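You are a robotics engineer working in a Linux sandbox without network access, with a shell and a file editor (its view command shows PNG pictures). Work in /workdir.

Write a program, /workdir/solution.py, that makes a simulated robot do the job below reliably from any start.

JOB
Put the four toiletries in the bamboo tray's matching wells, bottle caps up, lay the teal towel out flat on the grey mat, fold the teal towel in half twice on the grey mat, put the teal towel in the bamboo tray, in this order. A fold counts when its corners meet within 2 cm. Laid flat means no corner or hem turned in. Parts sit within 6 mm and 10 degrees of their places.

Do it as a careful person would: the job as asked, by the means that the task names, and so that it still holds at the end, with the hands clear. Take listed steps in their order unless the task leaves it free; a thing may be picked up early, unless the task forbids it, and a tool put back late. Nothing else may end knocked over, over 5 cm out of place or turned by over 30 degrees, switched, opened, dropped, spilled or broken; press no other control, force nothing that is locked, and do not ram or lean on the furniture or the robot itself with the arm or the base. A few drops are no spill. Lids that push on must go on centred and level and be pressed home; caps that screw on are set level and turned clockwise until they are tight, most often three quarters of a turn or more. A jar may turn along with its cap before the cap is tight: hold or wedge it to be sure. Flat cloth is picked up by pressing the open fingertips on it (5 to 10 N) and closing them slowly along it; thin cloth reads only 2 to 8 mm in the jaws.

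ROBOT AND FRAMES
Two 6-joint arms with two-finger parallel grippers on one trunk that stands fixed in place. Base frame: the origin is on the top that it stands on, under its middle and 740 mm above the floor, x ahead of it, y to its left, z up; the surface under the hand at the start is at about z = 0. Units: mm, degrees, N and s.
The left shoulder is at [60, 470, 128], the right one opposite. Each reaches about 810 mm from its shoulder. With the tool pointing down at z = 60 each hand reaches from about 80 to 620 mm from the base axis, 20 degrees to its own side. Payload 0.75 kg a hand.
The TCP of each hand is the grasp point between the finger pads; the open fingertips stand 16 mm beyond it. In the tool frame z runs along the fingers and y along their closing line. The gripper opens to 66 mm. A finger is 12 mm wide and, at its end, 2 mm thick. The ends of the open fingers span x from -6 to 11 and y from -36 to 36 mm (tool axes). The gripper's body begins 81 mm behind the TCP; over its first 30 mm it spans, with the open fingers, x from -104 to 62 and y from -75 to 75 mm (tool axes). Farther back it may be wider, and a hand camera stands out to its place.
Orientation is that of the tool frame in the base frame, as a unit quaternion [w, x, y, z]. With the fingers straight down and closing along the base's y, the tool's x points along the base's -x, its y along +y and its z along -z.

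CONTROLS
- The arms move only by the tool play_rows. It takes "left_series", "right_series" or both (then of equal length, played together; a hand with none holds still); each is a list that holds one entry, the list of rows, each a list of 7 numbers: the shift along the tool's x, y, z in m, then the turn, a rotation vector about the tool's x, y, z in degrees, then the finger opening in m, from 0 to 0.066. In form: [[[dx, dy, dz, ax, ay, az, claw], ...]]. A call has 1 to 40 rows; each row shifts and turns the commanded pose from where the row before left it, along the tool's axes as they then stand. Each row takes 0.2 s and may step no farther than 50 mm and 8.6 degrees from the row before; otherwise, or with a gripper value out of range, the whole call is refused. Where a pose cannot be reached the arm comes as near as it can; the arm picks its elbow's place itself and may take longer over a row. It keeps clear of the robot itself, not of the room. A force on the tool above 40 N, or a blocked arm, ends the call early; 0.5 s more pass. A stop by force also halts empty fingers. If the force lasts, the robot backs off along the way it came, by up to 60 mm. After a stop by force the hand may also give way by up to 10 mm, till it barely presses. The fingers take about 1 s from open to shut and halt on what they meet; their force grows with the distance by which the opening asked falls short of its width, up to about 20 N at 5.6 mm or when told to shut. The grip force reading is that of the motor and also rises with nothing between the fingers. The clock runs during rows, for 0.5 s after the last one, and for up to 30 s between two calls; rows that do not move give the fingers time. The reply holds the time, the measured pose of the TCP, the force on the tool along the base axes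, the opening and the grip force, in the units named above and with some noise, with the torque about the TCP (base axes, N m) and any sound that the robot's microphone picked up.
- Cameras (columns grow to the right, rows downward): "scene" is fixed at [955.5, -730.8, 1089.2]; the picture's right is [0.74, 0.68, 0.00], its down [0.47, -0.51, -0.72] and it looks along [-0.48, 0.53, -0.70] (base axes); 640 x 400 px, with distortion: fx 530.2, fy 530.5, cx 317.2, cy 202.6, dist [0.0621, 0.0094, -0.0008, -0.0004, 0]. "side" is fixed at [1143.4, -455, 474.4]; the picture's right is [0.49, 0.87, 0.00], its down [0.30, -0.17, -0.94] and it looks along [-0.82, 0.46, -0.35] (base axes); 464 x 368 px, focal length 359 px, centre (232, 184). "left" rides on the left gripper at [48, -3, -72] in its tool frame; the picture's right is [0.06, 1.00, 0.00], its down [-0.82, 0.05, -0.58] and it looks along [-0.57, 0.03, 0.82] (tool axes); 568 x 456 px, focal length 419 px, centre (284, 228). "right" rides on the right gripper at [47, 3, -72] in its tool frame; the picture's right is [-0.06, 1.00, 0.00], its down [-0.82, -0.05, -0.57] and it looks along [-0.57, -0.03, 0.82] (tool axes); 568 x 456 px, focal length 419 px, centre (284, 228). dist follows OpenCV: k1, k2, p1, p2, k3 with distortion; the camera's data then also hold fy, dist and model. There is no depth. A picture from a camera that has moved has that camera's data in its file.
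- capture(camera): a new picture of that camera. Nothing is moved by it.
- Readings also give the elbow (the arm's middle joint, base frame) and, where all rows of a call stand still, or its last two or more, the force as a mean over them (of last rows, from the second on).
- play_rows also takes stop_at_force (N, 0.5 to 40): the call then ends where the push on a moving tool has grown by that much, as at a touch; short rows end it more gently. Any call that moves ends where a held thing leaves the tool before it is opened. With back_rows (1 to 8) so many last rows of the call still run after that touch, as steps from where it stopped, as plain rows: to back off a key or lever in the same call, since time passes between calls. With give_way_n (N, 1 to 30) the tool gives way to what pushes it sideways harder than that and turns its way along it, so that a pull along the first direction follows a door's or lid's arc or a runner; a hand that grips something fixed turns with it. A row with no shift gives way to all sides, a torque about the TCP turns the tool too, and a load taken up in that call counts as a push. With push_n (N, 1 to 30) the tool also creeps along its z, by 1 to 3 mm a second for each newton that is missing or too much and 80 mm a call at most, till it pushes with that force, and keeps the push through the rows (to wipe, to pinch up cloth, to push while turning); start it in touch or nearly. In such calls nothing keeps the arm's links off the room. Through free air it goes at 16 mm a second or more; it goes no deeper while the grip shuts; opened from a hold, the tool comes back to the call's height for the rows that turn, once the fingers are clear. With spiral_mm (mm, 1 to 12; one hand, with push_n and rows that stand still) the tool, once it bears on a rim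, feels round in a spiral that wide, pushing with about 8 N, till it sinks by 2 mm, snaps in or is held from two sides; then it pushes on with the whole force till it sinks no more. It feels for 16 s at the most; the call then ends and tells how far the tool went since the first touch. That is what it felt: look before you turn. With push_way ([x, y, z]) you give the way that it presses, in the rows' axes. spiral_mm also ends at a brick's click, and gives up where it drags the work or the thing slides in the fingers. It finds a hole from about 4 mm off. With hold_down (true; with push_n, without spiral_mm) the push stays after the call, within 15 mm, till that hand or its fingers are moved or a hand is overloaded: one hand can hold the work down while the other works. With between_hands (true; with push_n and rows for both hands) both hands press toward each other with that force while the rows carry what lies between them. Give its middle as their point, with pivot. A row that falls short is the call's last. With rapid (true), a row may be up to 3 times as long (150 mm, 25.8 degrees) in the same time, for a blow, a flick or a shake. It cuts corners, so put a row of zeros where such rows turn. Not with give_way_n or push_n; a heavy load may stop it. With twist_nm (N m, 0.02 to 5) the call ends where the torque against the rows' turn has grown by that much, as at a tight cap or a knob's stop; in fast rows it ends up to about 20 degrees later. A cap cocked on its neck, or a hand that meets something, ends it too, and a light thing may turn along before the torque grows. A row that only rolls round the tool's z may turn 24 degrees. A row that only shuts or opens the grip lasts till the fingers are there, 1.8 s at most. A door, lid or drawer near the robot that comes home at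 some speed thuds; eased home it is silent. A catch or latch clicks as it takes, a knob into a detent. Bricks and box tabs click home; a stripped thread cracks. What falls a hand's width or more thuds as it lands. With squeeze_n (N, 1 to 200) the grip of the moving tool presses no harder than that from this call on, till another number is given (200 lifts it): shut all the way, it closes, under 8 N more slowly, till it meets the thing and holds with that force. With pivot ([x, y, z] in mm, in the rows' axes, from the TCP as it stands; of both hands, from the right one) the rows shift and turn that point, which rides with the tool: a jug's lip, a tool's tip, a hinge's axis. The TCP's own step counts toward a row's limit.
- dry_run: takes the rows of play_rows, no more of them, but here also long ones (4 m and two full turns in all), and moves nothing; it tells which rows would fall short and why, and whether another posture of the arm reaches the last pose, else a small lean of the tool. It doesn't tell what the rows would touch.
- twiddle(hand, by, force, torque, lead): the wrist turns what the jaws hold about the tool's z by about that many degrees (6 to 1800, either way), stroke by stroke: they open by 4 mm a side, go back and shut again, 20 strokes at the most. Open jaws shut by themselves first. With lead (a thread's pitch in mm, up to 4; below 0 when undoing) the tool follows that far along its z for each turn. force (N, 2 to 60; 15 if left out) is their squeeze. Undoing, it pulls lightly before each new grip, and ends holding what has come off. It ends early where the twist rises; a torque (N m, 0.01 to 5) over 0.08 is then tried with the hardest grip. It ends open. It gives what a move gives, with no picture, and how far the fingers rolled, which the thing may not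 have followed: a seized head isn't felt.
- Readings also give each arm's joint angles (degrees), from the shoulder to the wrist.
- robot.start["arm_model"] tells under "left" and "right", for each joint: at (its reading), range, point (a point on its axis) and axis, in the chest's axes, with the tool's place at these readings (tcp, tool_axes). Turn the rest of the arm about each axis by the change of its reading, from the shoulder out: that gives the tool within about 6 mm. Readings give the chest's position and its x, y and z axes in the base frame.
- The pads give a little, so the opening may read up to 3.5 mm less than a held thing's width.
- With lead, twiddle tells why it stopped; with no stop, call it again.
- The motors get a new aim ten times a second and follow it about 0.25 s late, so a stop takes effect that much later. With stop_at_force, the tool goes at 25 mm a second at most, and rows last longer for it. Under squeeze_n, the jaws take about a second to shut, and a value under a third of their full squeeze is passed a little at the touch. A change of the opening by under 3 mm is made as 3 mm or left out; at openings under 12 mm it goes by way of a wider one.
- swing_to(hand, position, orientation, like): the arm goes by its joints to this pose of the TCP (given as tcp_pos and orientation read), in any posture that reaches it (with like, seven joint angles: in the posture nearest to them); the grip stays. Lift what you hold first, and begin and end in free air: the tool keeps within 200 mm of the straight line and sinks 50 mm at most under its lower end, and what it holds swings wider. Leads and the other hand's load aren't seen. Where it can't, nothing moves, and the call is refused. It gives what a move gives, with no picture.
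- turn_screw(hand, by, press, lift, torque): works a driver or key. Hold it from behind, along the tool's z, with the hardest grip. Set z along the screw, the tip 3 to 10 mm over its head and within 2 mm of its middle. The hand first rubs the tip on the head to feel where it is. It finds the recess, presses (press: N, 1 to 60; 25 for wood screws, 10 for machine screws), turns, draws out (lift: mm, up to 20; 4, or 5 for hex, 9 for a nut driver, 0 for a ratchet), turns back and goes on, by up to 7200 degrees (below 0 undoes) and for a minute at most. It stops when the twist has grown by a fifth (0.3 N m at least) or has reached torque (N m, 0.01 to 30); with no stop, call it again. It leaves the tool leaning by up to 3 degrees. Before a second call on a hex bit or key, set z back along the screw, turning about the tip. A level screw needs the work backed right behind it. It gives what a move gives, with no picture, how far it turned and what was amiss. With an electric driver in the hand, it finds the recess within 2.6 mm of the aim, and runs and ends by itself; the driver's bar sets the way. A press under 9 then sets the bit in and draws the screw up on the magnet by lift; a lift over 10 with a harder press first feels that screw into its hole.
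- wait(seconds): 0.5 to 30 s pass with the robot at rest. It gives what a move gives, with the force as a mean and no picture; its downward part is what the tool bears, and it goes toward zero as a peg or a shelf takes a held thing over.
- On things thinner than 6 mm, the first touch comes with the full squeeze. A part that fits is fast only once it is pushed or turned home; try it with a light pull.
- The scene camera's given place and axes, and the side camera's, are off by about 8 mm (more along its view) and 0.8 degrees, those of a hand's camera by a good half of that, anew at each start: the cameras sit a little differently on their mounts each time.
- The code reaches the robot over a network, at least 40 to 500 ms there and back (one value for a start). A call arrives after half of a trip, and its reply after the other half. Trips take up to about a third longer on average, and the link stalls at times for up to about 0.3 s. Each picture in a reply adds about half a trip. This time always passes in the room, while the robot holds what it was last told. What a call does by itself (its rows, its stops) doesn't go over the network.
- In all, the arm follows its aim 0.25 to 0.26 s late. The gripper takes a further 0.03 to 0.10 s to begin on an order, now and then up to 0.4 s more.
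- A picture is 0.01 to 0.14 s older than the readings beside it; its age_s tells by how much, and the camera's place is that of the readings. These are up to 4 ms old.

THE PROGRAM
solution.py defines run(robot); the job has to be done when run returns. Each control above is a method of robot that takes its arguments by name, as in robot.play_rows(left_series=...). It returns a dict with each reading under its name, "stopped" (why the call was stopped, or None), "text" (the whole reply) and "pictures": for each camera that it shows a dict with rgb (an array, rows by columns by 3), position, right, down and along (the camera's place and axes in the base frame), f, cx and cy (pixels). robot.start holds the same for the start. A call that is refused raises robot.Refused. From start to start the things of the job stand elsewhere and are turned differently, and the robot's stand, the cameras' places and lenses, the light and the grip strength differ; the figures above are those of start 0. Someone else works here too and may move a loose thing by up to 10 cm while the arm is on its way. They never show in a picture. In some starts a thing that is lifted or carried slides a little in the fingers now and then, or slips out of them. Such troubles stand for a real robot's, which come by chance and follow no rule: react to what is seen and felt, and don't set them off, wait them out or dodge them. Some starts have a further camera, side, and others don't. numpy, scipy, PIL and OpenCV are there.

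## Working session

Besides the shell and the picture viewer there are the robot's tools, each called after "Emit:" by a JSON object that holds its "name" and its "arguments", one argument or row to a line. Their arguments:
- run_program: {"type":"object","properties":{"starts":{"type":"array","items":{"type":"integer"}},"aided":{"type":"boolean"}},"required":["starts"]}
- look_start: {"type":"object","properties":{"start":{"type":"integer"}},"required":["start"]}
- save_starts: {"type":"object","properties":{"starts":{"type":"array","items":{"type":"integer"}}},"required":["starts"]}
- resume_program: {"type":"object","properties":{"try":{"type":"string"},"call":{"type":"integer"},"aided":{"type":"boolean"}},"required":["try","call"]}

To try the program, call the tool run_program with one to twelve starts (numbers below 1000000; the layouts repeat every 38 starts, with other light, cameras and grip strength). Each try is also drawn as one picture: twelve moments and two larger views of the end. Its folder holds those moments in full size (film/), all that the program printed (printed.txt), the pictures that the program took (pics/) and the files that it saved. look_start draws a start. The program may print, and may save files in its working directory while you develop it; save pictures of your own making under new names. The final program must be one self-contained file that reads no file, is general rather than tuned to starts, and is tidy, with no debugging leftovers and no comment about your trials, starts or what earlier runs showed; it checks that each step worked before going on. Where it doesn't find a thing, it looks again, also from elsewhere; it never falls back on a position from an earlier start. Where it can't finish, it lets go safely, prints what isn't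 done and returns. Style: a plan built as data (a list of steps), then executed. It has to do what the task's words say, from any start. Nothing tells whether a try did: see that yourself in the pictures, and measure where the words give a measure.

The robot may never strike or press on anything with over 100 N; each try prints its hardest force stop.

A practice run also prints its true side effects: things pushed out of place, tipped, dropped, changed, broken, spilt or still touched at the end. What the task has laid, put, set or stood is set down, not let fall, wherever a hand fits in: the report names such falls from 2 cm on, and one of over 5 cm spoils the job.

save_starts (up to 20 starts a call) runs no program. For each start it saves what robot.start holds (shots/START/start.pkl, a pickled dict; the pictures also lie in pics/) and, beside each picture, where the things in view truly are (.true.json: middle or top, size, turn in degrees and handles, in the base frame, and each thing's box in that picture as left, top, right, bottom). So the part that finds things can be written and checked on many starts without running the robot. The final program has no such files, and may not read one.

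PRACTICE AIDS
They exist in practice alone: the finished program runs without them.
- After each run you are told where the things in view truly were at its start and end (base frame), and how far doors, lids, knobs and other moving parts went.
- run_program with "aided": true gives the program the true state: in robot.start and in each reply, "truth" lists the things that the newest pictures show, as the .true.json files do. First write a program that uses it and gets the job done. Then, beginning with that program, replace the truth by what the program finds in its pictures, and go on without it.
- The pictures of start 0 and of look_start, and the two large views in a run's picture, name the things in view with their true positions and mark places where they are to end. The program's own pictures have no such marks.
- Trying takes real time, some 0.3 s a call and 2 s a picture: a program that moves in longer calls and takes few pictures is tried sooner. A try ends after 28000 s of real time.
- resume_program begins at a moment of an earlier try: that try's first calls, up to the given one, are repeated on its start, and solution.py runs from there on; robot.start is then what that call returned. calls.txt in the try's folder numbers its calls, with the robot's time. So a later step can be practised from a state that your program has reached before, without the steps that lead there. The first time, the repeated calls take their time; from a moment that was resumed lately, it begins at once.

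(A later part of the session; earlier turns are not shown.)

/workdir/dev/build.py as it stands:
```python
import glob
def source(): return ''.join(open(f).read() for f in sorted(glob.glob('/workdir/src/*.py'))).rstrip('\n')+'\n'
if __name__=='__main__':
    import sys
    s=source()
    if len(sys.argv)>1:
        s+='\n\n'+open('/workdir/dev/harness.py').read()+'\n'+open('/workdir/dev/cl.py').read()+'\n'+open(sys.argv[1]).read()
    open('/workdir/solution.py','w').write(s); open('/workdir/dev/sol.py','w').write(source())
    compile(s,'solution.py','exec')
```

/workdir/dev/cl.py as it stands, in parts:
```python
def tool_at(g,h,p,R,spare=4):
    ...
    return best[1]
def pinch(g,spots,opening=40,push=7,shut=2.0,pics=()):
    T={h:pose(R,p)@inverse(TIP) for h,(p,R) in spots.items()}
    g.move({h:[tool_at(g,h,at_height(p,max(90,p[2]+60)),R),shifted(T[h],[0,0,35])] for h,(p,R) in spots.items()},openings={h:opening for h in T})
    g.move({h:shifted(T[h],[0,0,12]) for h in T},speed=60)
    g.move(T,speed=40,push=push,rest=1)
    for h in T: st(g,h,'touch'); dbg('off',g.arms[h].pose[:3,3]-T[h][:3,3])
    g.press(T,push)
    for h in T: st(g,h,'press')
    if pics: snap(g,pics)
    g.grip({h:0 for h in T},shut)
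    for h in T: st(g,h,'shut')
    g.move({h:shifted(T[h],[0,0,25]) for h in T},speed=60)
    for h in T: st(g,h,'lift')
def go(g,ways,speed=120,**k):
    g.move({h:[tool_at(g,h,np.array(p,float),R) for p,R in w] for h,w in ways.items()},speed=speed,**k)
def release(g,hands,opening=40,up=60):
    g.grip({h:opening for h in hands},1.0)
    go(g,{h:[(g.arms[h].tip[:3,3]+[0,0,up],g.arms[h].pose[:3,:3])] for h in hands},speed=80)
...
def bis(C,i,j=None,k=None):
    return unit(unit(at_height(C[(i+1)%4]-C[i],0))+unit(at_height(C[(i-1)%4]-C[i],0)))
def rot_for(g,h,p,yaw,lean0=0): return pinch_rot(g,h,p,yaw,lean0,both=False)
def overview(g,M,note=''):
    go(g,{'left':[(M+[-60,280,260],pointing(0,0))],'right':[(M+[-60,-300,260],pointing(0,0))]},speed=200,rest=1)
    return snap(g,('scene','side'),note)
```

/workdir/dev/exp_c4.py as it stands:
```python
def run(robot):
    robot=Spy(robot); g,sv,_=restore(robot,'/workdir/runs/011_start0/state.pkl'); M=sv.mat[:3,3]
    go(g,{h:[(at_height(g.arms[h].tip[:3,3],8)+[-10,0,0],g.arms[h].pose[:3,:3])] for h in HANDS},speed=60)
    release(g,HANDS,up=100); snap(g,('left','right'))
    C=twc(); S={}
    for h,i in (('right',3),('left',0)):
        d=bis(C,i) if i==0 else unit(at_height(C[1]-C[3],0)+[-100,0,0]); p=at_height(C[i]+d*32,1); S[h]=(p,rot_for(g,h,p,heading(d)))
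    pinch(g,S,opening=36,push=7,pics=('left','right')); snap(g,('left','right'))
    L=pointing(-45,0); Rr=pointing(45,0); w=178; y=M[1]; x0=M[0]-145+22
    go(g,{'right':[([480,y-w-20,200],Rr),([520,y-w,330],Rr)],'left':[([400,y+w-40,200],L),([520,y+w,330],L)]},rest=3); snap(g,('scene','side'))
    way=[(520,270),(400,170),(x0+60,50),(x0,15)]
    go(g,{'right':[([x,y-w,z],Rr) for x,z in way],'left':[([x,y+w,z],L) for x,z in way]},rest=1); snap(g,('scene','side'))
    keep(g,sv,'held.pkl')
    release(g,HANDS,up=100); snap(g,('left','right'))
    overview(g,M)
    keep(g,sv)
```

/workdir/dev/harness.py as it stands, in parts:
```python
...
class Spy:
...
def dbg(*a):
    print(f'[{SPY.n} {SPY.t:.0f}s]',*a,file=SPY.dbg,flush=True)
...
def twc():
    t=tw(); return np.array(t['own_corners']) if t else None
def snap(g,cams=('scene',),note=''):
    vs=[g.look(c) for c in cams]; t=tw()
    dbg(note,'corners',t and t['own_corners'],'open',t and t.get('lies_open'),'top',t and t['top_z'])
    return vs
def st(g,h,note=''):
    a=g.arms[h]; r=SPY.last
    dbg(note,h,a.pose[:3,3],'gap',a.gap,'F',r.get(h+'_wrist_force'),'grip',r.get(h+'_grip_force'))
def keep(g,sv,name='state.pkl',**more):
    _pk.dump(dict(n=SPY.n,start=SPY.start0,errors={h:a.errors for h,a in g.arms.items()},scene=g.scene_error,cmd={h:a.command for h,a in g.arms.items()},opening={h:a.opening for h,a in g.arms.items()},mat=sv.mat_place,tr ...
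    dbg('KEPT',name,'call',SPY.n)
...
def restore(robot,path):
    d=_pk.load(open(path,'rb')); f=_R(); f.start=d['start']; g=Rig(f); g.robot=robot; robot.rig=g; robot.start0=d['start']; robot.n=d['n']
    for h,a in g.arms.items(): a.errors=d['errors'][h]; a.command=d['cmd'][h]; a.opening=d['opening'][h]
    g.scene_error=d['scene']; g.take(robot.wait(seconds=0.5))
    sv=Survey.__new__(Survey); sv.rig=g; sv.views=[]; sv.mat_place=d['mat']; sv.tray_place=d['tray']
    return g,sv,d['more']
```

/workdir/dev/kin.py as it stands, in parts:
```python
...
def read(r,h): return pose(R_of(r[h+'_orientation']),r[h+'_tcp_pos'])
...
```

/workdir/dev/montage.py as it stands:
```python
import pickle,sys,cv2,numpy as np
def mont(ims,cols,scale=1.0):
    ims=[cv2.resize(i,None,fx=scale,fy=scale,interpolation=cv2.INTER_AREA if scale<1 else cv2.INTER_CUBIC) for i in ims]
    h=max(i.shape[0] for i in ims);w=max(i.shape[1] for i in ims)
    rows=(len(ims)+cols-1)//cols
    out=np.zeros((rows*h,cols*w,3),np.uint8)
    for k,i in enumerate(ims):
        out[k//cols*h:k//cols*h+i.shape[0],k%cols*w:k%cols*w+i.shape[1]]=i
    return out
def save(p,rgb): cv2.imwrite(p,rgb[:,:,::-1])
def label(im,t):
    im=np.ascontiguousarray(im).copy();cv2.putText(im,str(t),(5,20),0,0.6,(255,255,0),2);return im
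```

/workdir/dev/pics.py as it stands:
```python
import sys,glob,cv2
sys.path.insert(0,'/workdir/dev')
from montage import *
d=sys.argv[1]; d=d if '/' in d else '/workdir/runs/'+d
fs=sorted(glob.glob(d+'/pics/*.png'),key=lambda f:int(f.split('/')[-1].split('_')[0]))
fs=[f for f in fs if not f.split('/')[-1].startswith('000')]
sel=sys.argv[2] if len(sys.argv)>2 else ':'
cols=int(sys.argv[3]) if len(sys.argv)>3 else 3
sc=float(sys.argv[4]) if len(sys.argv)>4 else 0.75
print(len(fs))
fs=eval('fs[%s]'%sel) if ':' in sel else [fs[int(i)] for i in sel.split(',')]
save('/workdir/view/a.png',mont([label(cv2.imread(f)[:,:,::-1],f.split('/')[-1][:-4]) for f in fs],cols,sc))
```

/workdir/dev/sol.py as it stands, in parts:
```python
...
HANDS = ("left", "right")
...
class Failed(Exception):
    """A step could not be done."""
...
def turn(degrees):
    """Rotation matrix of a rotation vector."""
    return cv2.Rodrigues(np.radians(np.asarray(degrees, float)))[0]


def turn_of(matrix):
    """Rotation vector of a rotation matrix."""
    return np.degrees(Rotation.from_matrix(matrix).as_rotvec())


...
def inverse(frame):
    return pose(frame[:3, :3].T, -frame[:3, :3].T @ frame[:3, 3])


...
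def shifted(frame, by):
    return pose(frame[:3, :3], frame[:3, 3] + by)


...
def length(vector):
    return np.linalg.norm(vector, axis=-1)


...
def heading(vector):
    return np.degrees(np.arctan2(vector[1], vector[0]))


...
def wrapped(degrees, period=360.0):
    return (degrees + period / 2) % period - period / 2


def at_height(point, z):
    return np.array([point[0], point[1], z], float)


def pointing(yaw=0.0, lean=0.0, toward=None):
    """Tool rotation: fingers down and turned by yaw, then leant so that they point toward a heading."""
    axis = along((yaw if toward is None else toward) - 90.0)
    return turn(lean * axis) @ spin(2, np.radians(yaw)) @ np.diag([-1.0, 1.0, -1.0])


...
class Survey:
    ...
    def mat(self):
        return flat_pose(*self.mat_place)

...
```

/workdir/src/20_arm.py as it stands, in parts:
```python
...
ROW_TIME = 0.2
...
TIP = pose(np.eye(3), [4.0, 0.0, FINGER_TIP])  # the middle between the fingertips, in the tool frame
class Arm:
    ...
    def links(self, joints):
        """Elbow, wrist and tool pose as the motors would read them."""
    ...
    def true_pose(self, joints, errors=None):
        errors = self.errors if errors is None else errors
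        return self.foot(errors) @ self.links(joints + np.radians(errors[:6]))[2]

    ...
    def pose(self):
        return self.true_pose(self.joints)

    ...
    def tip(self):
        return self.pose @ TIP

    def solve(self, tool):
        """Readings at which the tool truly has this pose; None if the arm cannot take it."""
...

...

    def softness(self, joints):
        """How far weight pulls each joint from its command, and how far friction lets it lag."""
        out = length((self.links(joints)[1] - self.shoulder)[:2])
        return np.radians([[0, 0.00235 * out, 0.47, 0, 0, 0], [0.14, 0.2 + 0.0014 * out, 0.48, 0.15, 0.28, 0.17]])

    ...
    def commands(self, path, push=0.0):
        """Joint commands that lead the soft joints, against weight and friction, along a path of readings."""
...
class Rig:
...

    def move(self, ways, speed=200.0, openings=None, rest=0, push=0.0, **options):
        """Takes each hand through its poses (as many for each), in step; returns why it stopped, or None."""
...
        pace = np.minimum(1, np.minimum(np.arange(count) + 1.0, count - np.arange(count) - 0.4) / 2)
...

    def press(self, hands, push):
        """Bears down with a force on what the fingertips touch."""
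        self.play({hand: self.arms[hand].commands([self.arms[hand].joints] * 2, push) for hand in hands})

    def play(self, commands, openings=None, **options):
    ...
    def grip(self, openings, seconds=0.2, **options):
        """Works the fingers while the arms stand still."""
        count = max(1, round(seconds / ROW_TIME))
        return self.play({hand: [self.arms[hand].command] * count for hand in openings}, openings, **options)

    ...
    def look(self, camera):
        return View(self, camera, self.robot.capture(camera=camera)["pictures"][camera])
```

View /workdir/view/a.png

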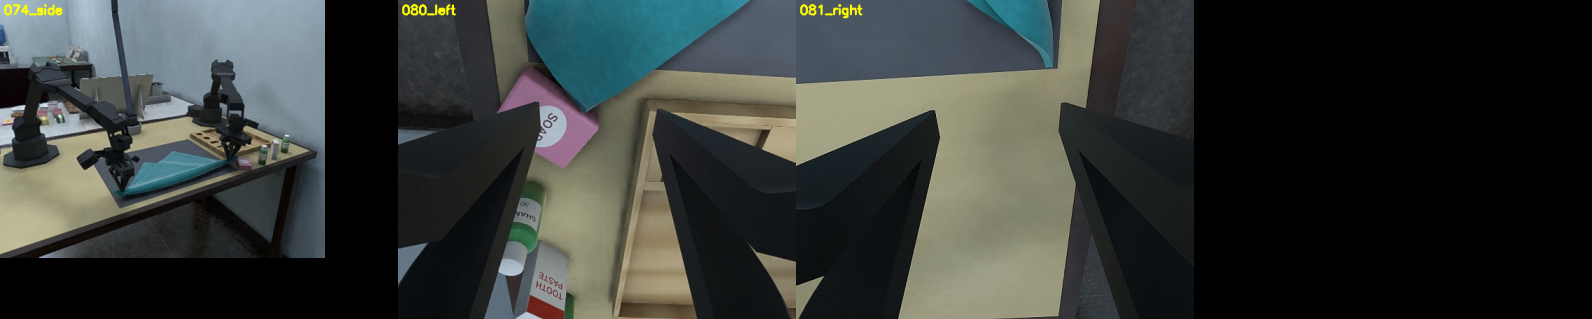

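```bash
cd /workdir && python3 - <<'E'
p='src/20_arm.py'; s=open(p).read()
a=s.index("    def move(self, ways,"); b=s.index("    def press(self, hands, push):")
s=s[:a]+'''    def move(self, ways, speed=200.0, openings=None, rest=0, push=0.0, **options):
        """Takes each hand through its poses (as many for each), in step; returns why it stopped, or None."""
        tracks = {hand: self.arms[hand].track(way if isinstance(way, list) else [way]) for hand, way in ways.items()}
        tools = [[self.arms[hand].links(joints)[2] for joints in track] for hand, track in tracks.items()]
        times = np.max([[max(length(b[:3, 3] - a[:3, 3]) / speed, length(turn_of(a[:3, :3].T @ b[:3, :3])) / 34, 1e-6)
                         for a, b in zip(series, series[1:])] for series in tools], axis=0)
        times = np.r_[0, np.cumsum(times)]
        count = int(np.ceil(times[-1] / ROW_TIME + 1.2))
        pace = np.minimum(1, np.minimum(np.arange(count) + 1.0, count - np.arange(count) - 0.4) / 2)
        marks = np.r_[np.cumsum(pace) / pace.sum(), np.ones(rest)] * times[-1]
        paths = {hand: np.column_stack([np.interp(marks, times, column) for column in track.T]) for hand, track in tracks.items()}
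        return self.play({hand: self.arms[hand].commands(path, push) for hand, path in paths.items()}, openings, **options)

'''+s[b:]
s=s.replace('''    def softness(self, joints):''','''    def track(self, poses):
        """Readings along a way through poses: the fingertips go straight where they can, the tool turns as the joints do."""
        track = [self.joints]
        for tool in poses:
            first, last = track[-1], self.solve(tool)
            if last is None:
                raise Failed(f"the {self.hand} hand cannot reach {tool[:3, 3].round()}")
            shares = np.linspace(0, 1, 13)[1:]
            curved = [first + share * (last - first) for share in shares]
            start, end = (self.true_pose(first) @ TIP)[:3, 3], (tool @ TIP)[:3, 3]
            straight = [self.solve(pose(self.true_pose(joints)[:3, :3], start + share * (end - start)) @ inverse(TIP))
                        for share, joints in zip(shares, curved)]
            track += straight if all(joints is not None and np.abs(joints - other).max() < 0.6
                                     for joints, other in zip(straight, curved)) else curved
        return np.array(track)

    def softness(self, joints):''')
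open(p,'w').write(s)
E
python3 dev/build.py dev/exp_c4.py
```

```text
(no output)
```

Emit:
{"name": "resume_program", "arguments": {
  "try": "011_start0",
  "call": 56,
  "aided": true
}}

```text
start 0: the program ran to its end; ended at 140 s after 29 calls; force stops 0; side effects: none; picture: runs/013_start0/film.png
truly, at the start (base frame, mm): boxed soap middle [543.0, 242.0, 11.0], turned 55.0 degrees; toothpaste carton middle [548.0, 405.0, 38.0], turned -41.0 degrees; little shampoo bottle middle [562.0, 322.0, 39.0], turned 7.0 degrees; little shampoo bottle middle [534.0, 494.0, 39.0], turned 70.0 degrees; teal towel middle [405.0, -295.0, 21.0], its own corners [[426.0, -331.0, 3.0], [330.0, -385.0, 16.0], [382.0, -164.0, 3.0], [542.0, -282.0, 3.0]], 33% lying open; grey mat top [385.0, -30.0, 0.0], turned 90.0 degrees; bamboo tray top [338.0, 391.0, 6.0], turned 90.0 degrees; bamboo tray middle [338.0, 360.0, 12.0], turned 90.0 degrees
truly, at the end (base frame, mm): boxed soap middle [543.0, 242.0, 11.0], turned 55.0 degrees; toothpaste carton middle [548.0, 405.0, 38.0], turned -41.0 degrees; little shampoo bottle middle [562.0, 322.0, 39.0], turned 7.0 degrees; little shampoo bottle middle [534.0, 494.0, 39.0], turned 70.0 degrees; teal towel middle [382.0, -28.0, 5.0], its own corners [[236.0, 170.0, 5.0], [514.0, 178.0, 12.0], [479.0, -227.0, 10.0], [241.0, -234.0, 3.0]], 91% lying open; grey mat top [385.0, -30.0, 0.0], turned 90.0 degrees; bamboo tray top [338.0, 391.0, 6.0], turned 90.0 degrees; bamboo tray middle [338.0, 360.0, 12.0], turned 90.0 degrees
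```

```bash
cd /workdir && d=$(ls runs | tail -1); echo $d; cat runs/$d/dbg.txt | cut -c1-300; python3 dev/pics.py $d -12: 4 0.7
```

```text
013_start0
[62 101s]  corners [[307.0, 65.0, 3.0], [521.0, 226.0, 20.0], [337.0, -83.0, 3.0], [537.0, -264.0, 19.0]] open 0.58 top 25.0
[62 101s] pinch rot right [ 529.6 -232.9    1. ] (np.float64(103.31870378230212), 0)
[62 101s] pinch rot left [338.6  60.    1. ] (np.float64(-9.043790654537673), 0)
[65 113s] touch right [ 528.1 -230.    18.3] gap 36.0 F [-1.2, -1.7, 17.5] grip 1.7
[65 113s] off [-0.6 -1.   1.3]
[65 113s] touch left [343.   59.   18.9] gap 34.7 F [-4.2, 5.9, 16.6] grip 0.6
[65 113s] off [ 0.4 -0.4  1.9]
[66 114s] press right [ 527.9 -230.2   18.4] gap 35.6 F [-3.3, -1.3, 14.4] grip 1.4
[66 114s] press left [343.1  58.9  18.9] gap 34.7 F [-8.9, 11.6, 13.3] grip 1.3
[68 114s]  corners [[307.0, 63.0, 3.0], [521.0, 226.0, 20.0], [337.0, -83.0, 3.0], [537.0, -258.0, 20.0]] open 0.58 top 20.0
[69 118s] shut right [ 527.7 -227.9   18.5] gap 5.9 F [0.5, 1.1, 14.3] grip 11.9
[69 118s] shut left [344.5  58.1  18.8] gap 5.3 F [-3.8, 5.0, 11.5] grip 14.0
[70 120s] lift right [ 527.1 -228.9   41. ] gap 4.7 F [1.6, 1.8, -7.0] grip 20.3
[70 120s] lift left [342.2  60.9  38.1] gap 5.0 F [1.1, -2.7, -6.7] grip 13.4
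[72 120s]  corners [[306.0, 64.0, 35.0], [518.0, 228.0, 19.0], [340.0, -86.0, 3.0], [535.0, -258.0, 42.0]] open 0.56 top 42.0
[75 125s]  corners [[492.0, 166.0, 320.0], [552.0, 170.0, 99.0], [520.0, -228.0, 95.0], [496.0, -227.0, 333.0]] open 0.15 top 346.0
[78 131s]  corners [[239.0, 166.0, 24.0], [513.0, 179.0, 12.0], [479.0, -227.0, 9.0], [246.0, -224.0, 31.0]] open 0.84 top 34.0
[78 131s] KEPT held.pkl call 78
[82 136s]  corners [[236.0, 170.0, 5.0], [514.0, 178.0, 12.0], [479.0, -227.0, 10.0], [241.0, -234.0, 3.0]] open 0.91 top 31.0
[85 139s]  corners [[236.0, 170.0, 5.0], [514.0, 178.0, 12.0], [479.0, -227.0, 10.0], [241.0, -234.0, 3.0]] open 0.91 top 31.0
[85 139s] KEPT state.pkl call 85
15
```

View /workdir/view/a.png

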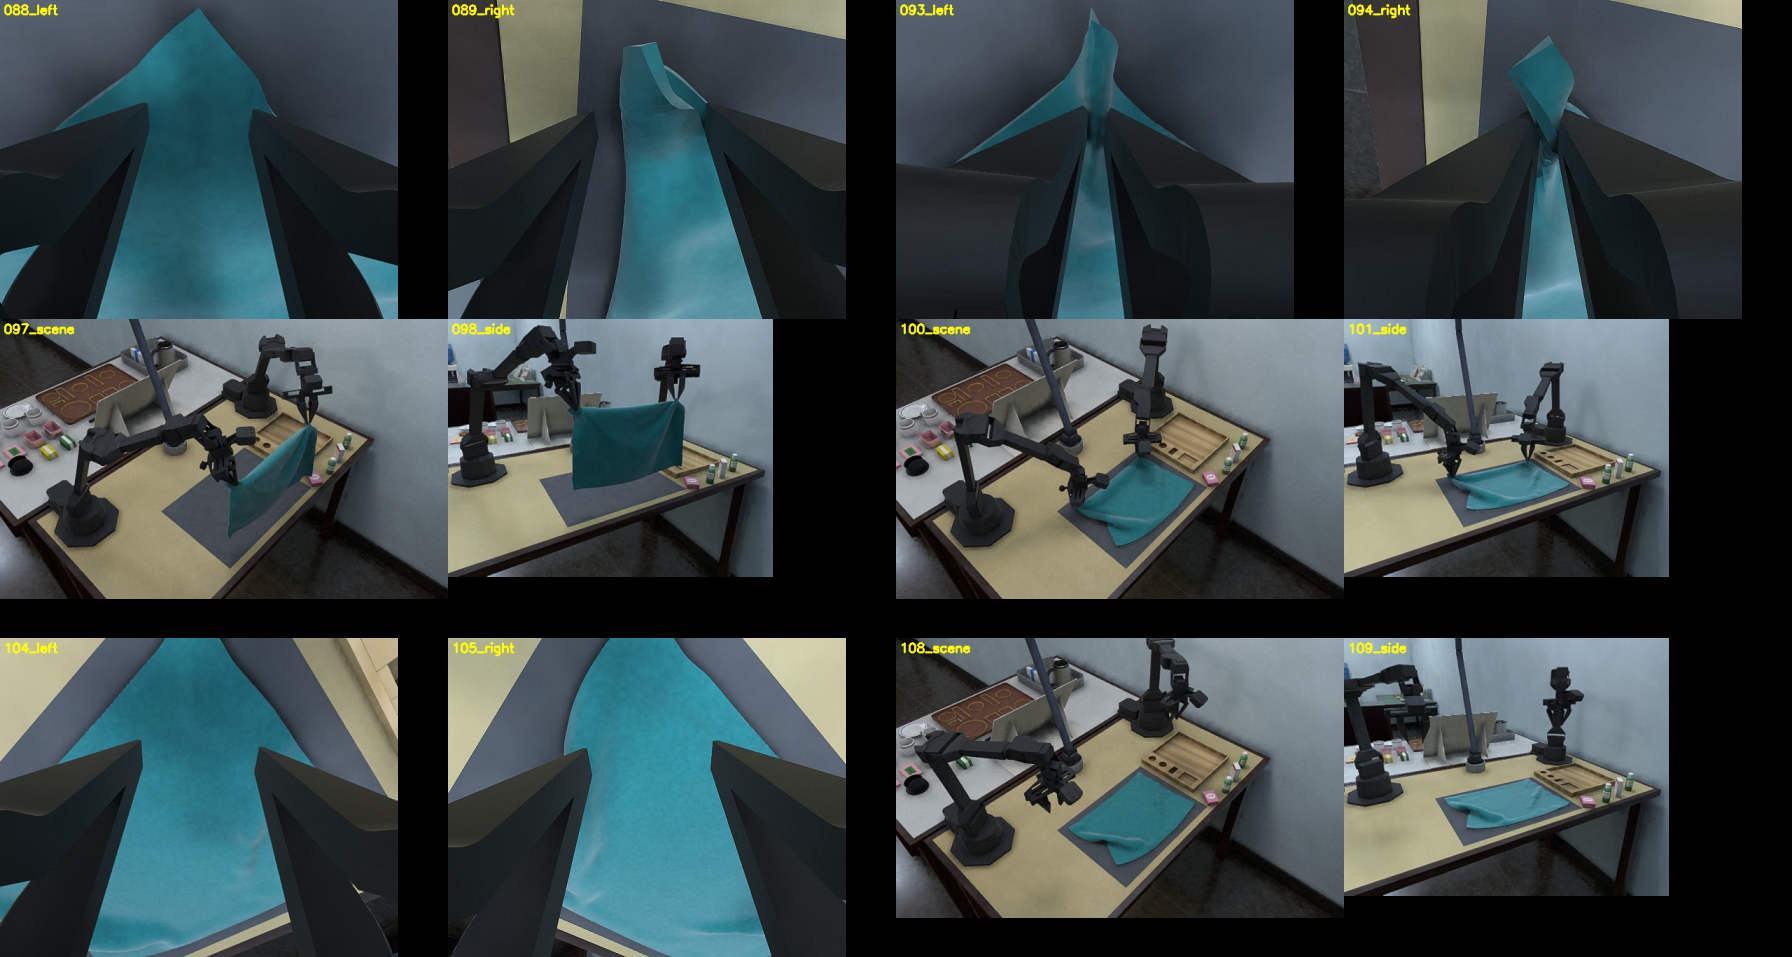

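```bash
cd /workdir && cat > dev/exp_c5.py <<'E'
def run(robot):
    robot=Spy(robot); g,sv,_=restore(robot,'/workdir/runs/013_start0/state.pkl'); M=sv.mat[:3,3]
    go(g,{'left':[(M+[0,170,170],pointing(-45,-10))],'right':[(M+[0,-170,170],pointing(45,-10))]},speed=200,rest=1); snap(g,('left','right'))
    C=twc(); S={}
    for h,i in (('right',2),('left',1)):
        d=bis(C,i); p=at_height(C[i]+d*32,1); S[h]=(p,rot_for(g,h,p,heading(-d)))
    pinch(g,S,opening=36,push=7,pics=('left','right')); snap(g,('left','right'))
    L=pointing(45,0); Rr=pointing(-45,0); w=181; y=M[1]; x1=M[0]+140-22
    way=[(400,150),(300,290),(170,290)]
    go(g,{'right':[([x,y-w,z],Rr) for x,z in way],'left':[([x,y+w,z],L) for x,z in way]},rest=3); snap(g,('scene','side'))
    way=[(180,255),(x1-60,35),(x1,8)]
    go(g,{'right':[([x,y-w,z],Rr) for x,z in way],'left':[([x,y+w,z],L) for x,z in way]},rest=1); snap(g,('scene','side'))
    keep(g,sv,'held.pkl')
    release(g,HANDS,up=100); snap(g,('left','right'))
    overview(g,M)
    keep(g,sv)
E
cat > dev/last.sh <<'E'
cd /workdir; d=$(ls runs | tail -1); echo $d; cat runs/$d/dbg.txt | grep -v -E "${4:-XXXX}" | cut -c1-260; tail -5 runs/$d/printed.txt | cut -c1-300; python3 dev/pics.py $d ${1:--12:} ${2:-4} ${3:-0.7}; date
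E
python3 dev/build.py dev/exp_c5.py
```

```text
(no output)
```

Emit:
{"name": "resume_program", "arguments": {
  "try": "013_start0",
  "call": 85,
  "aided": true
}}

```text
start 0: the program ran to its end; ended at 182 s after 27 calls; force stops 0; side effects: none; picture: runs/014_start0/film.png
truly, at the start (base frame, mm): boxed soap middle [543.0, 242.0, 11.0], turned 55.0 degrees; toothpaste carton middle [548.0, 405.0, 38.0], turned -41.0 degrees; little shampoo bottle middle [562.0, 322.0, 39.0], turned 7.0 degrees; little shampoo bottle middle [534.0, 494.0, 39.0], turned 70.0 degrees; teal towel middle [405.0, -295.0, 21.0], its own corners [[426.0, -331.0, 3.0], [330.0, -385.0, 16.0], [382.0, -164.0, 3.0], [542.0, -282.0, 3.0]], 33% lying open; grey mat top [385.0, -30.0, 0.0], turned 90.0 degrees; bamboo tray top [338.0, 391.0, 6.0], turned 90.0 degrees; bamboo tray middle [338.0, 360.0, 12.0], turned 90.0 degrees
truly, at the end (base frame, mm): boxed soap middle [543.0, 242.0, 11.0], turned 55.0 degrees; toothpaste carton middle [548.0, 405.0, 38.0], turned -41.0 degrees; little shampoo bottle middle [562.0, 322.0, 39.0], turned 7.0 degrees; little shampoo bottle middle [534.0, 494.0, 39.0], turned 70.0 degrees; teal towel middle [332.0, -173.0, 12.0], its own corners [[316.0, 14.0, 3.0], [427.0, -249.0, 7.0], [540.0, -209.0, 13.0], [281.0, -304.0, 12.0]], 43% lying open; grey mat top [385.0, -30.0, 0.0], turned 90.0 degrees; bamboo tray top [338.0, 391.0, 6.0], turned 90.0 degrees; bamboo tray middle [338.0, 360.0, 12.0], turned 90.0 degrees
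```

```bash
bash /workdir/dev/last.sh -14: 4 0.7 'touch|off|press'
```

```text
014_start0
[89 144s]  corners [[236.0, 170.0, 5.0], [514.0, 178.0, 12.0], [479.0, -227.0, 10.0], [241.0, -234.0, 3.0]] open 0.91 top 31.0
[89 144s] pinch rot right [ 457.  -203.7    1. ] (np.float64(-46.62726561211497), 0)
[89 144s] pinch rot left [490.7 156.    1. ] (np.float64(43.35456448138498), 0)
[95 153s]  corners [[236.0, 170.0, 5.0], [514.0, 179.0, 10.0], [479.0, -227.0, 9.0], [241.0, -234.0, 3.0]] open 0.91 top 31.0
[96 158s] STOP stopped in row 9 (left hand): the held thing left the tool; the commanded pose is now the measured one
[96 158s] shut right [ 459.5 -205.    18. ] gap 5.9 F [-4.3, -3.0, 1.5] grip 8.0
[96 158s] shut left [493.9 158.3  19.5] gap 3.7 F [5.9, -4.1, 5.0] grip 0.8
[97 160s] lift right [ 462.4 -204.9   51.8] gap 4.7 F [1.0, 0.7, -5.6] grip 19.6
[97 160s] lift left [495.2 158.   51.9] gap 0.0 F [2.7, -2.2, -6.4] grip 16.3
[99 160s]  corners [[241.0, 174.0, 4.0], [527.0, 172.0, 11.0], [472.0, -224.0, 51.0], [240.0, -234.0, 3.0]] open 0.89 top 51.0
[102 166s]  corners [[288.0, 25.0, 3.0], [325.0, -253.0, 12.0], [179.0, -238.0, 308.0], [177.0, -283.0, 81.0]] open 0.4 top 308.0
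[105 172s]  corners [[316.0, 14.0, 3.0], [427.0, -249.0, 7.0], [515.0, -232.0, 28.0], [282.0, -304.0, 12.0]] open 0.42 top 39.0
[105 172s] KEPT held.pkl call 105
[109 178s]  corners [[316.0, 14.0, 3.0], [427.0, -249.0, 7.0], [540.0, -209.0, 13.0], [281.0, -304.0, 12.0]] open 0.43 top 39.0
[112 181s]  corners [[316.0, 14.0, 3.0], [427.0, -249.0, 7.0], [540.0, -209.0, 13.0], [281.0, -304.0, 12.0]] open 0.43 top 39.0
[112 181s] KEPT state.pkl call 112
15
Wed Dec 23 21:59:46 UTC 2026
```

View /workdir/view/a.png

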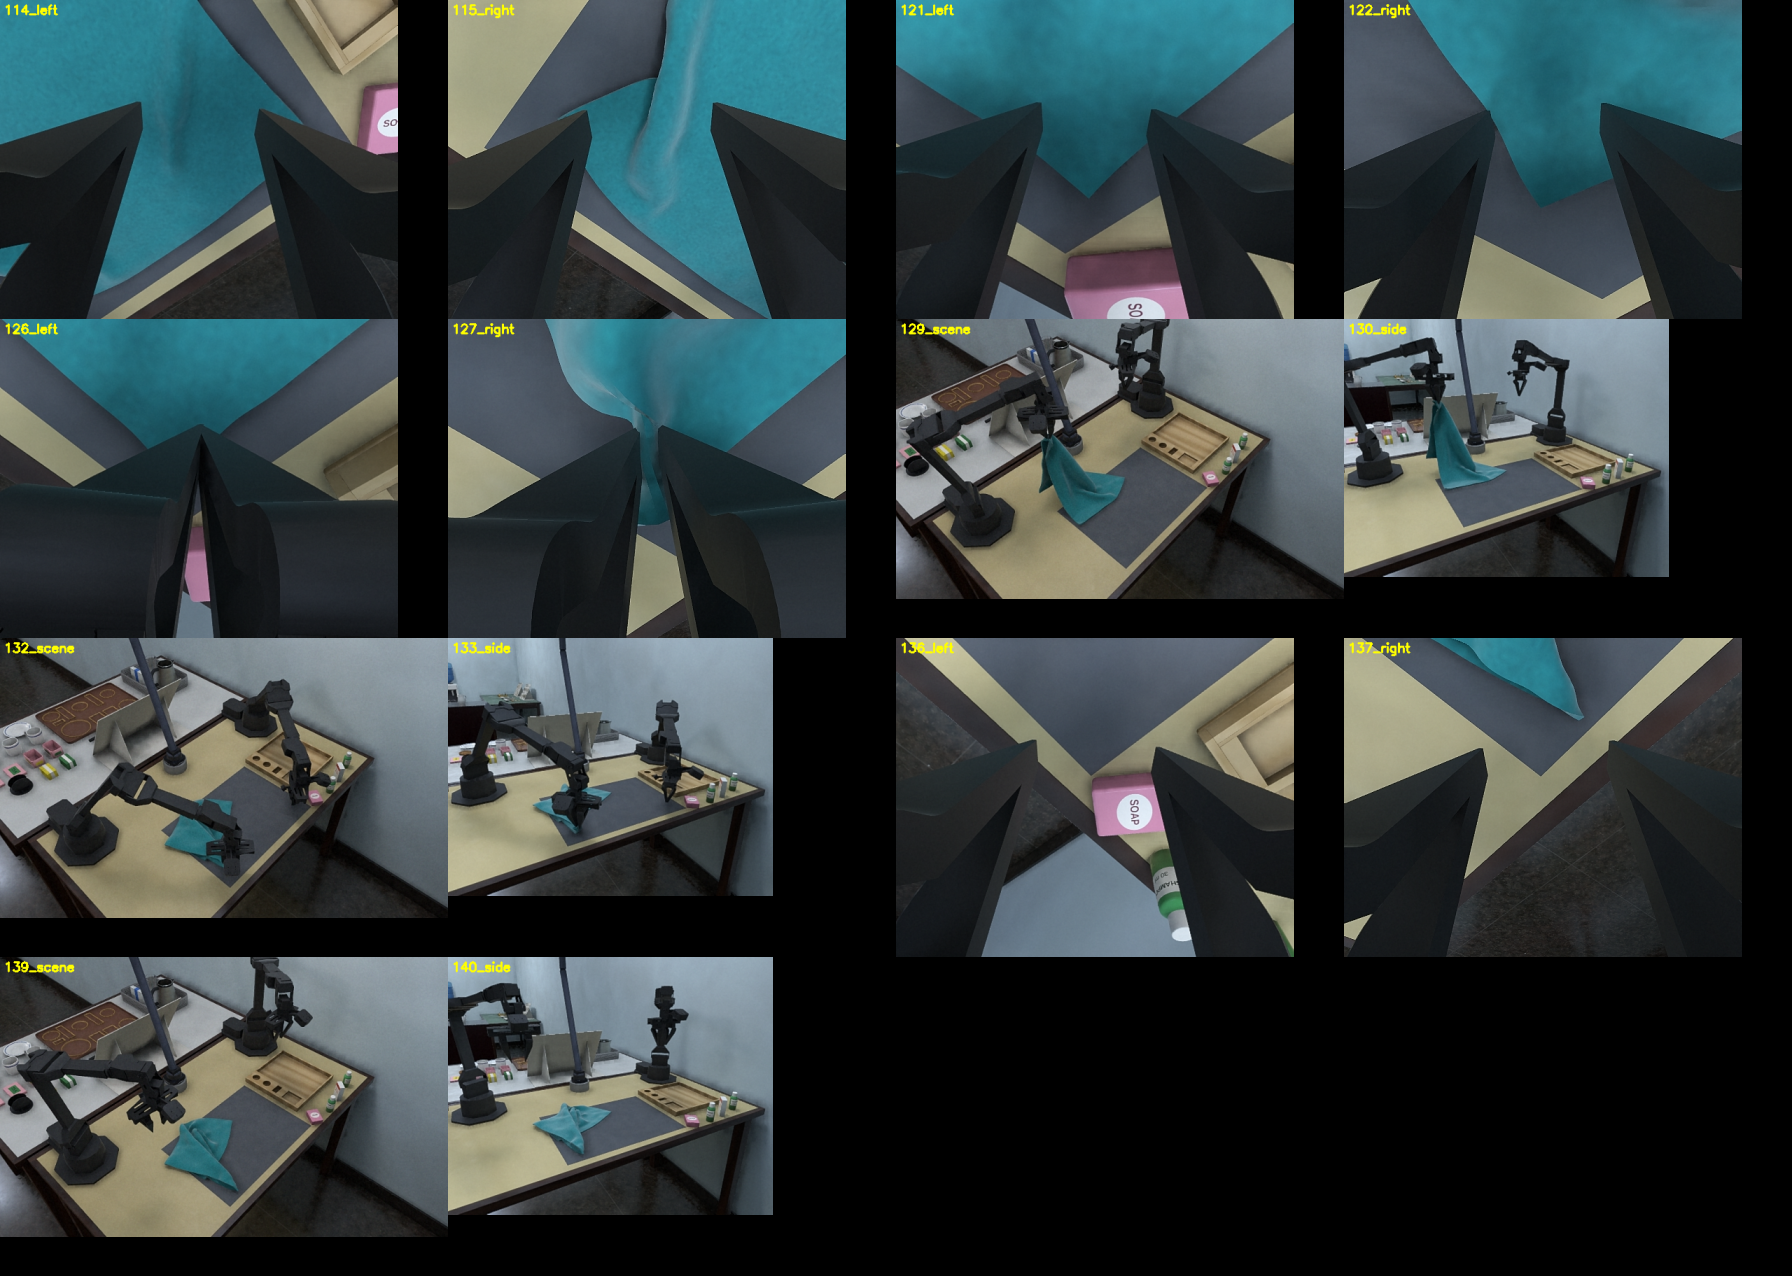

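```bash
cd /workdir && cat > dev/exp_p1.py <<'E'
def trial(g,idx,inside,opening,push,shut,mode='own',pics=False,rot=0):
    snap0=g.look('scene'); C=twc(); S={}
    for h,i in idx.items():
        d=bis(C,i); p=at_height(C[i]+d*inside,1); S[h]=(p,pointing(wrapped(heading(d)+rot,180),0))
    T={h:pose(R,p)@inverse(TIP) for h,(p,R) in S.items()}
    g.move({h:[shifted(T[h],[0,0,40]),shifted(T[h],[0,0,14])] for h in T},openings={h:opening for h in T},speed=150)
    if mode=='own':
        g.move(T,speed=40,push=push,rest=1); g.press(T,push)
    else: g.move({h:shifted(T[h],[0,0,3]) for h in T},speed=40)
    res={}
    for h in T:
        z=g.arms[h].tip[2,3]; F=SPY.last[h+'_wrist_force'][2]
        if mode=='own': s=g.grip({h:0},shut)
        else:
            g.grip({h:opening},0.8,push_n=push); F=SPY.last[h+'_wrist_force'][2]; s=g.grip({h:0},shut,push_n=push)
        res[h]=[round(float(z),1),F,'STOP' if s else '',g.arms[h].gap,SPY.last[h+'_grip_force']]
    g.move({h:shifted(T[h],[0,0,35]) for h in T},speed=80)
    for h in T: res[h]+=[g.arms[h].gap,SPY.last[h+'_grip_force']]
    g.move({h:shifted(T[h],[0,0,5]) for h in T},speed=80)
    g.grip({h:50 for h in T},0.6)
    g.move({h:shifted(T[h],[0,0,60]) for h in T},speed=150)
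    dbg('TRIAL',inside,opening,push,shut,mode,rot,res)
def run(robot):
    robot=Spy(robot); g,sv,_=restore(robot,'/workdir/runs/013_start0/state.pkl'); M=sv.mat[:3,3]
    for idx in ({'left':1,'right':2},{'left':0,'right':3}):
        for t in [(32,36,7,2),(40,50,7,2),(32,36,3,2),(32,36,7,4),(32,36,7,2,'pn'),(40,50,7,4),(32,50,7,3),(25,60,7,3),(32,24,7,2),(32,36,12,2)]:
            trial(g,idx,*t)
    overview(g,M)
E
python3 dev/build.py dev/exp_p1.py
```

```text
(no output)
```

Emit:
{"name": "resume_program", "arguments": {
  "try": "013_start0",
  "call": 85,
  "aided": true
}}

```text
start 0: the program crashed; ended at 332 s after 81 calls; force stops 0; side effects: wg towel is still touched; picture: runs/015_start0/film.png
truly, at the start (base frame, mm): boxed soap middle [543.0, 242.0, 11.0], turned 55.0 degrees; toothpaste carton middle [548.0, 405.0, 38.0], turned -41.0 degrees; little shampoo bottle middle [562.0, 322.0, 39.0], turned 7.0 degrees; little shampoo bottle middle [534.0, 494.0, 39.0], turned 70.0 degrees; teal towel middle [405.0, -295.0, 21.0], its own corners [[426.0, -331.0, 3.0], [330.0, -385.0, 16.0], [382.0, -164.0, 3.0], [542.0, -282.0, 3.0]], 33% lying open; grey mat top [385.0, -30.0, 0.0], turned 90.0 degrees; bamboo tray top [338.0, 391.0, 6.0], turned 90.0 degrees; bamboo tray middle [338.0, 360.0, 12.0], turned 90.0 degrees
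truly, at the end (base frame, mm): boxed soap middle [543.0, 242.0, 11.0], turned 55.0 degrees; toothpaste carton middle [548.0, 405.0, 38.0], turned -41.0 degrees; little shampoo bottle middle [562.0, 322.0, 39.0], turned 7.0 degrees; little shampoo bottle middle [534.0, 494.0, 39.0], turned 70.0 degrees; teal towel middle [413.0, -23.0, 4.0], its own corners [[292.0, 188.0, 5.0], [553.0, 165.0, 18.0], [551.0, -219.0, 28.0], [282.0, -228.0, 3.0]], 92% lying open; grey mat top [385.0, -30.0, 0.0], turned 90.0 degrees; bamboo tray top [338.0, 391.0, 6.0], turned 90.0 degrees; bamboo tray middle [338.0, 360.0, 12.0], turned 90.0 degrees
Traceback (most recent call last):
  File "solution.py", line 742, in run
    trial(g,idx,*t)
    ~~~~~^^^^^^^^^^
  File "solution.py", line 736, in trial
    g.move({h:shifted(T[h],[0,0,60]) for h in T},speed=150)
    ~~~~~~^^^^^^^^^^^^^^^^^^^^^^^^^^^^^^^^^^^^^^^^^^^^^^^^^
  File "solution.py", line 277, in move
    tracks = {hand: self.arms[hand].track(way if isinstance(way, list) else [way]) for hand, way in ways.items()}
                    ~~~~~~~~~~~~~~~~~~~~~^^^^^^^^^^^^^^^^^^^^^^^^^^^^^^^^^^^^^^^^^
  File "solution.py", line 206, in track
    raise Failed(f"the {self.hand} hand cannot reach {tool[:3, 3].round()}")
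<run_path>.Failed: the left hand cannot reach [546. 145.  77.]
```

```bash
bash /workdir/dev/last.sh -23::2 4 0.6 'touch|off|press'
```

```text
015_start0
[93 161s] STOP stopped in row 4 (left hand): the held thing left the tool; the commanded pose is now the measured one
[96 166s] TRIAL 32 36 7 2 own 0 {'left': [2.9, 9.4, '', 0.0, 5.0, 0.0, 1.5], 'right': [1.4, 12.0, '', 5.3, 11.8, 4.7, 19.7]}
[106 198s] TRIAL 40 50 7 2 own 0 {'left': [2.7, 11.2, '', 6.2, 9.9, 4.7, 20.0], 'right': [1.5, 13.4, '', 6.2, 8.3, 5.0, 19.8]}
[116 216s] TRIAL 32 36 3 2 own 0 {'left': [2.9, 10.5, '', 4.3, 14.5, 4.0, 14.2], 'right': [1.9, 6.0, '', 5.9, 14.0, 5.3, 12.8]}
[123 237s] STOP stopped in row 4 (left hand): the held thing left the tool; the commanded pose is now the measured one
[126 241s] TRIAL 32 36 7 4 own 0 {'left': [2.3, 11.6, '', 3.7, 7.5, 0.0, 0.0], 'right': [1.4, 14.0, '', 5.3, 12.8, 5.0, 12.4]}
[137 266s] TRIAL 32 36 7 2 pn 0 {'left': [3.0, 6.3, '', 4.3, 20.4, 4.0, 19.9], 'right': [2.6, 11.7, '', 5.0, 12.9, 5.0, 12.6]}
[147 293s] TRIAL 40 50 7 4 own 0 {'left': [2.5, 17.9, '', 4.7, 19.8, 4.3, 19.9], 'right': [1.1, 14.5, '', 4.7, 19.9, 4.7, 19.7]}
[157 316s] TRIAL 32 50 7 3 own 0 {'left': [2.9, 4.2, '', 4.7, 15.4, 4.7, 15.6], 'right': [1.3, 13.9, '', 5.0, 19.7, 4.7, 19.6]}
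[163 327s] STOP stopped in row 6 (right hand): the held thing left the tool; the commanded pose is now the measured one
    tracks = {hand: self.arms[hand].track(way if isinstance(way, list) else [way]) for hand, way in ways.items()}
                    ~~~~~~~~~~~~~~~~~~~~~^^^^^^^^^^^^^^^^^^^^^^^^^^^^^^^^^^^^^^^^^
  File "solution.py", line 206, in track
    raise Failed(f"the {self.hand} hand cannot reach {tool[:3, 3].round()}")
<run_path>.Failed: the left hand cannot reach [546. 145.  77.]
9
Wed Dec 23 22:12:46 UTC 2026
```

View /workdir/view/a.png

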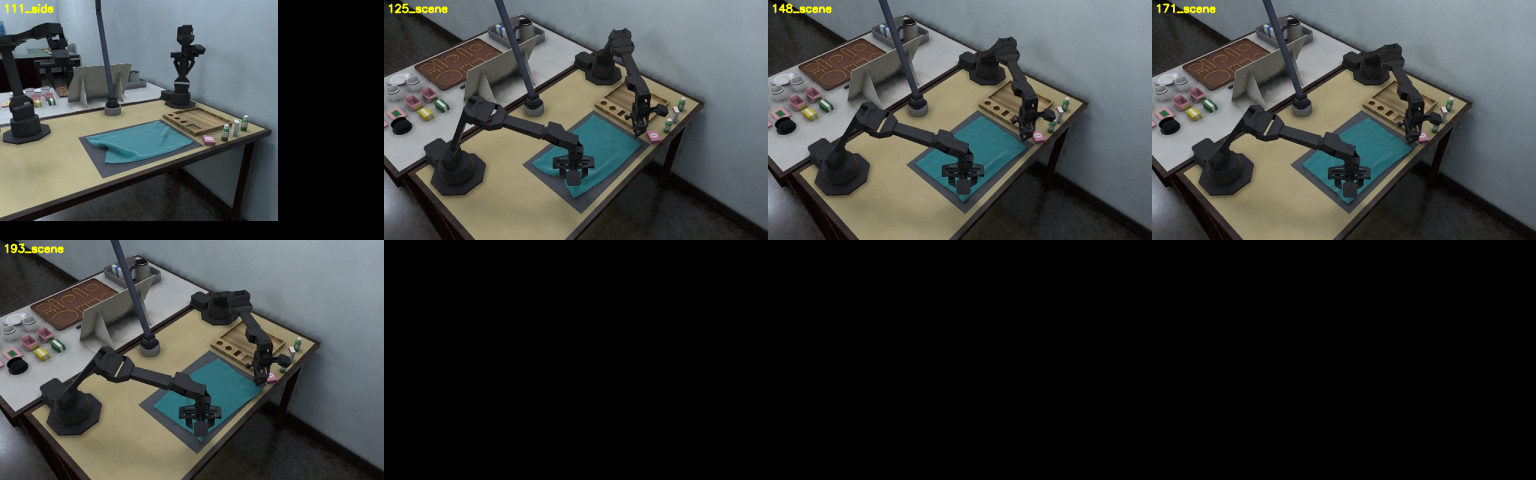

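```bash
cd /workdir && python3 - <<'E'
p='dev/cl.py'; s=open(p).read()
a=s.index("def pinch(g,"); b=s.index("def go(g,")
s=s[:a]+'''def shut(g,hands,step=6.0):
    o=max(g.arms[h].opening for h in hands); n=max(1,int(round((o-12)/step)))
    s=g.grip({h:12 for h in hands},0.2*n)
    return s or g.grip({h:0 for h in hands})
def pinch(g,spots,opening=50,push=7,pics=(),high=90,step=6.0):
    T={h:pose(R,p)@inverse(TIP) for h,(p,R) in spots.items()}
    g.move({h:[tool_at(g,h,at_height(p,max(high,p[2]+60)),R),tool_at(g,h,p+[0,0,35],R,0),shifted(T[h],[0,0,14])] for h,(p,R) in spots.items()},openings={h:opening for h in T})
    todo=list(T)
    for attempt in range(3):
        g.move({h:T[h] for h in todo},speed=40,push=push,rest=1)
        g.press(todo,push)
        for h in todo: st(g,h,'press'); dbg('off',g.arms[h].pose[:3,3]-T[h][:3,3])
        if pics: snap(g,pics)
        shut(g,todo,step)
        for h in todo: st(g,h,'shut')
        g.move({h:shifted(T[h],[0,0,20]) for h in todo},speed=60)
        for h in todo: st(g,h,'lift')
        todo=[h for h in todo if g.arms[h].gap<2 or g.arms[h].opening>0]
        if not todo: return
        dbg('RETRY',todo); g.grip({h:opening for h in todo})
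    raise Failed('pinch')
'''+s[b:]
s=s.replace("g.grip({h:opening for h in hands},1.0)","g.grip({h:opening for h in hands},0.6)")
open(p,'w').write(s)
E
cat > dev/exp_c6.py <<'E'
def run(robot):
    robot=Spy(robot); g,sv,_=restore(robot,'/workdir/runs/013_start0/state.pkl'); M=sv.mat[:3,3]
    snap(g); C=twc(); S={}
    for h,i in (('right',2),('left',1)):
        d=bis(C,i); p=at_height(C[i]+d*37,1); S[h]=(p,rot_for(g,h,p,heading(-d)))
    pinch(g,S)
    L=pointing(45,0); Rr=pointing(-45,0); w=178; y=M[1]; x1=M[0]+140-26
    way=[(400,150),(300,290),(170,290)]
    go(g,{'right':[([x,y-w,z],Rr) for x,z in way],'left':[([x,y+w,z],L) for x,z in way]},rest=3); snap(g,('side',))
    way=[(180,255),(x1-60,35),(x1,8)]
    go(g,{'right':[([x,y-w,z],Rr) for x,z in way],'left':[([x,y+w,z],L) for x,z in way]},rest=1); snap(g,('side',))
    release(g,HANDS,up=100); snap(g,('scene',))
    keep(g,sv,'flat.pkl')
    C=twc(); S={}; E={}
    for h,i,j in (('right',2,3),('left',1,0)):
        d=bis(C,i); p=at_height(C[i]+d*37,1); S[h]=(p,rot_for(g,h,p,heading(-d))); E[h]=at_height(C[j]+bis(C,j)*37,0)
    pinch(g,S)
    ways={}
    for h in HANDS:
        a=S[h][0]; b=E[h]; y0=45 if h=='left' else -45; y1=y0 if h=='left' else -135
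        ways[h]=[(at_height(a+(b-a)*s,z),turn([0,-25*s,0])@pointing(y0+(y1-y0)*s)) for s,z in ((0.15,65),(0.5,100),(0.85,65),(1,22))]
    go(g,ways,speed=100,rest=1); snap(g,('side','scene','left','right'))
    keep(g,sv,'foldheld.pkl')
    release(g,HANDS,up=100); snap(g,('left','right'))
    overview(g,M)
    keep(g,sv)
E
python3 dev/build.py dev/exp_c6.py
```

```text
(no output)
```

Emit:
{"name": "resume_program", "arguments": {
  "try": "013_start0",
  "call": 85,
  "aided": true
}}

```text
start 0: the program ran to its end; ended at 229 s after 45 calls; force stops 0; side effects: none; picture: runs/016_start0/film.png
truly, at the start (base frame, mm): boxed soap middle [543.0, 242.0, 11.0], turned 55.0 degrees; toothpaste carton middle [548.0, 405.0, 38.0], turned -41.0 degrees; little shampoo bottle middle [562.0, 322.0, 39.0], turned 7.0 degrees; little shampoo bottle middle [534.0, 494.0, 39.0], turned 70.0 degrees; teal towel middle [405.0, -295.0, 21.0], its own corners [[426.0, -331.0, 3.0], [330.0, -385.0, 16.0], [382.0, -164.0, 3.0], [542.0, -282.0, 3.0]], 33% lying open; grey mat top [385.0, -30.0, 0.0], turned 90.0 degrees; bamboo tray top [338.0, 391.0, 6.0], turned 90.0 degrees; bamboo tray middle [338.0, 360.0, 12.0], turned 90.0 degrees
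truly, at the end (base frame, mm): boxed soap middle [543.0, 242.0, 11.0], turned 55.0 degrees; toothpaste carton middle [548.0, 405.0, 38.0], turned -41.0 degrees; little shampoo bottle middle [562.0, 322.0, 39.0], turned 7.0 degrees; little shampoo bottle middle [534.0, 494.0, 39.0], turned 70.0 degrees; teal towel middle [309.0, -66.0, 10.0], its own corners [[264.0, 156.0, 3.0], [298.0, 100.0, 25.0], [290.0, -302.0, 27.0], [273.0, -252.0, 3.0]], 44% lying open; grey mat top [385.0, -30.0, 0.0], turned 90.0 degrees; bamboo tray top [338.0, 391.0, 6.0], turned 90.0 degrees; bamboo tray middle [338.0, 360.0, 12.0], turned 90.0 degrees
```

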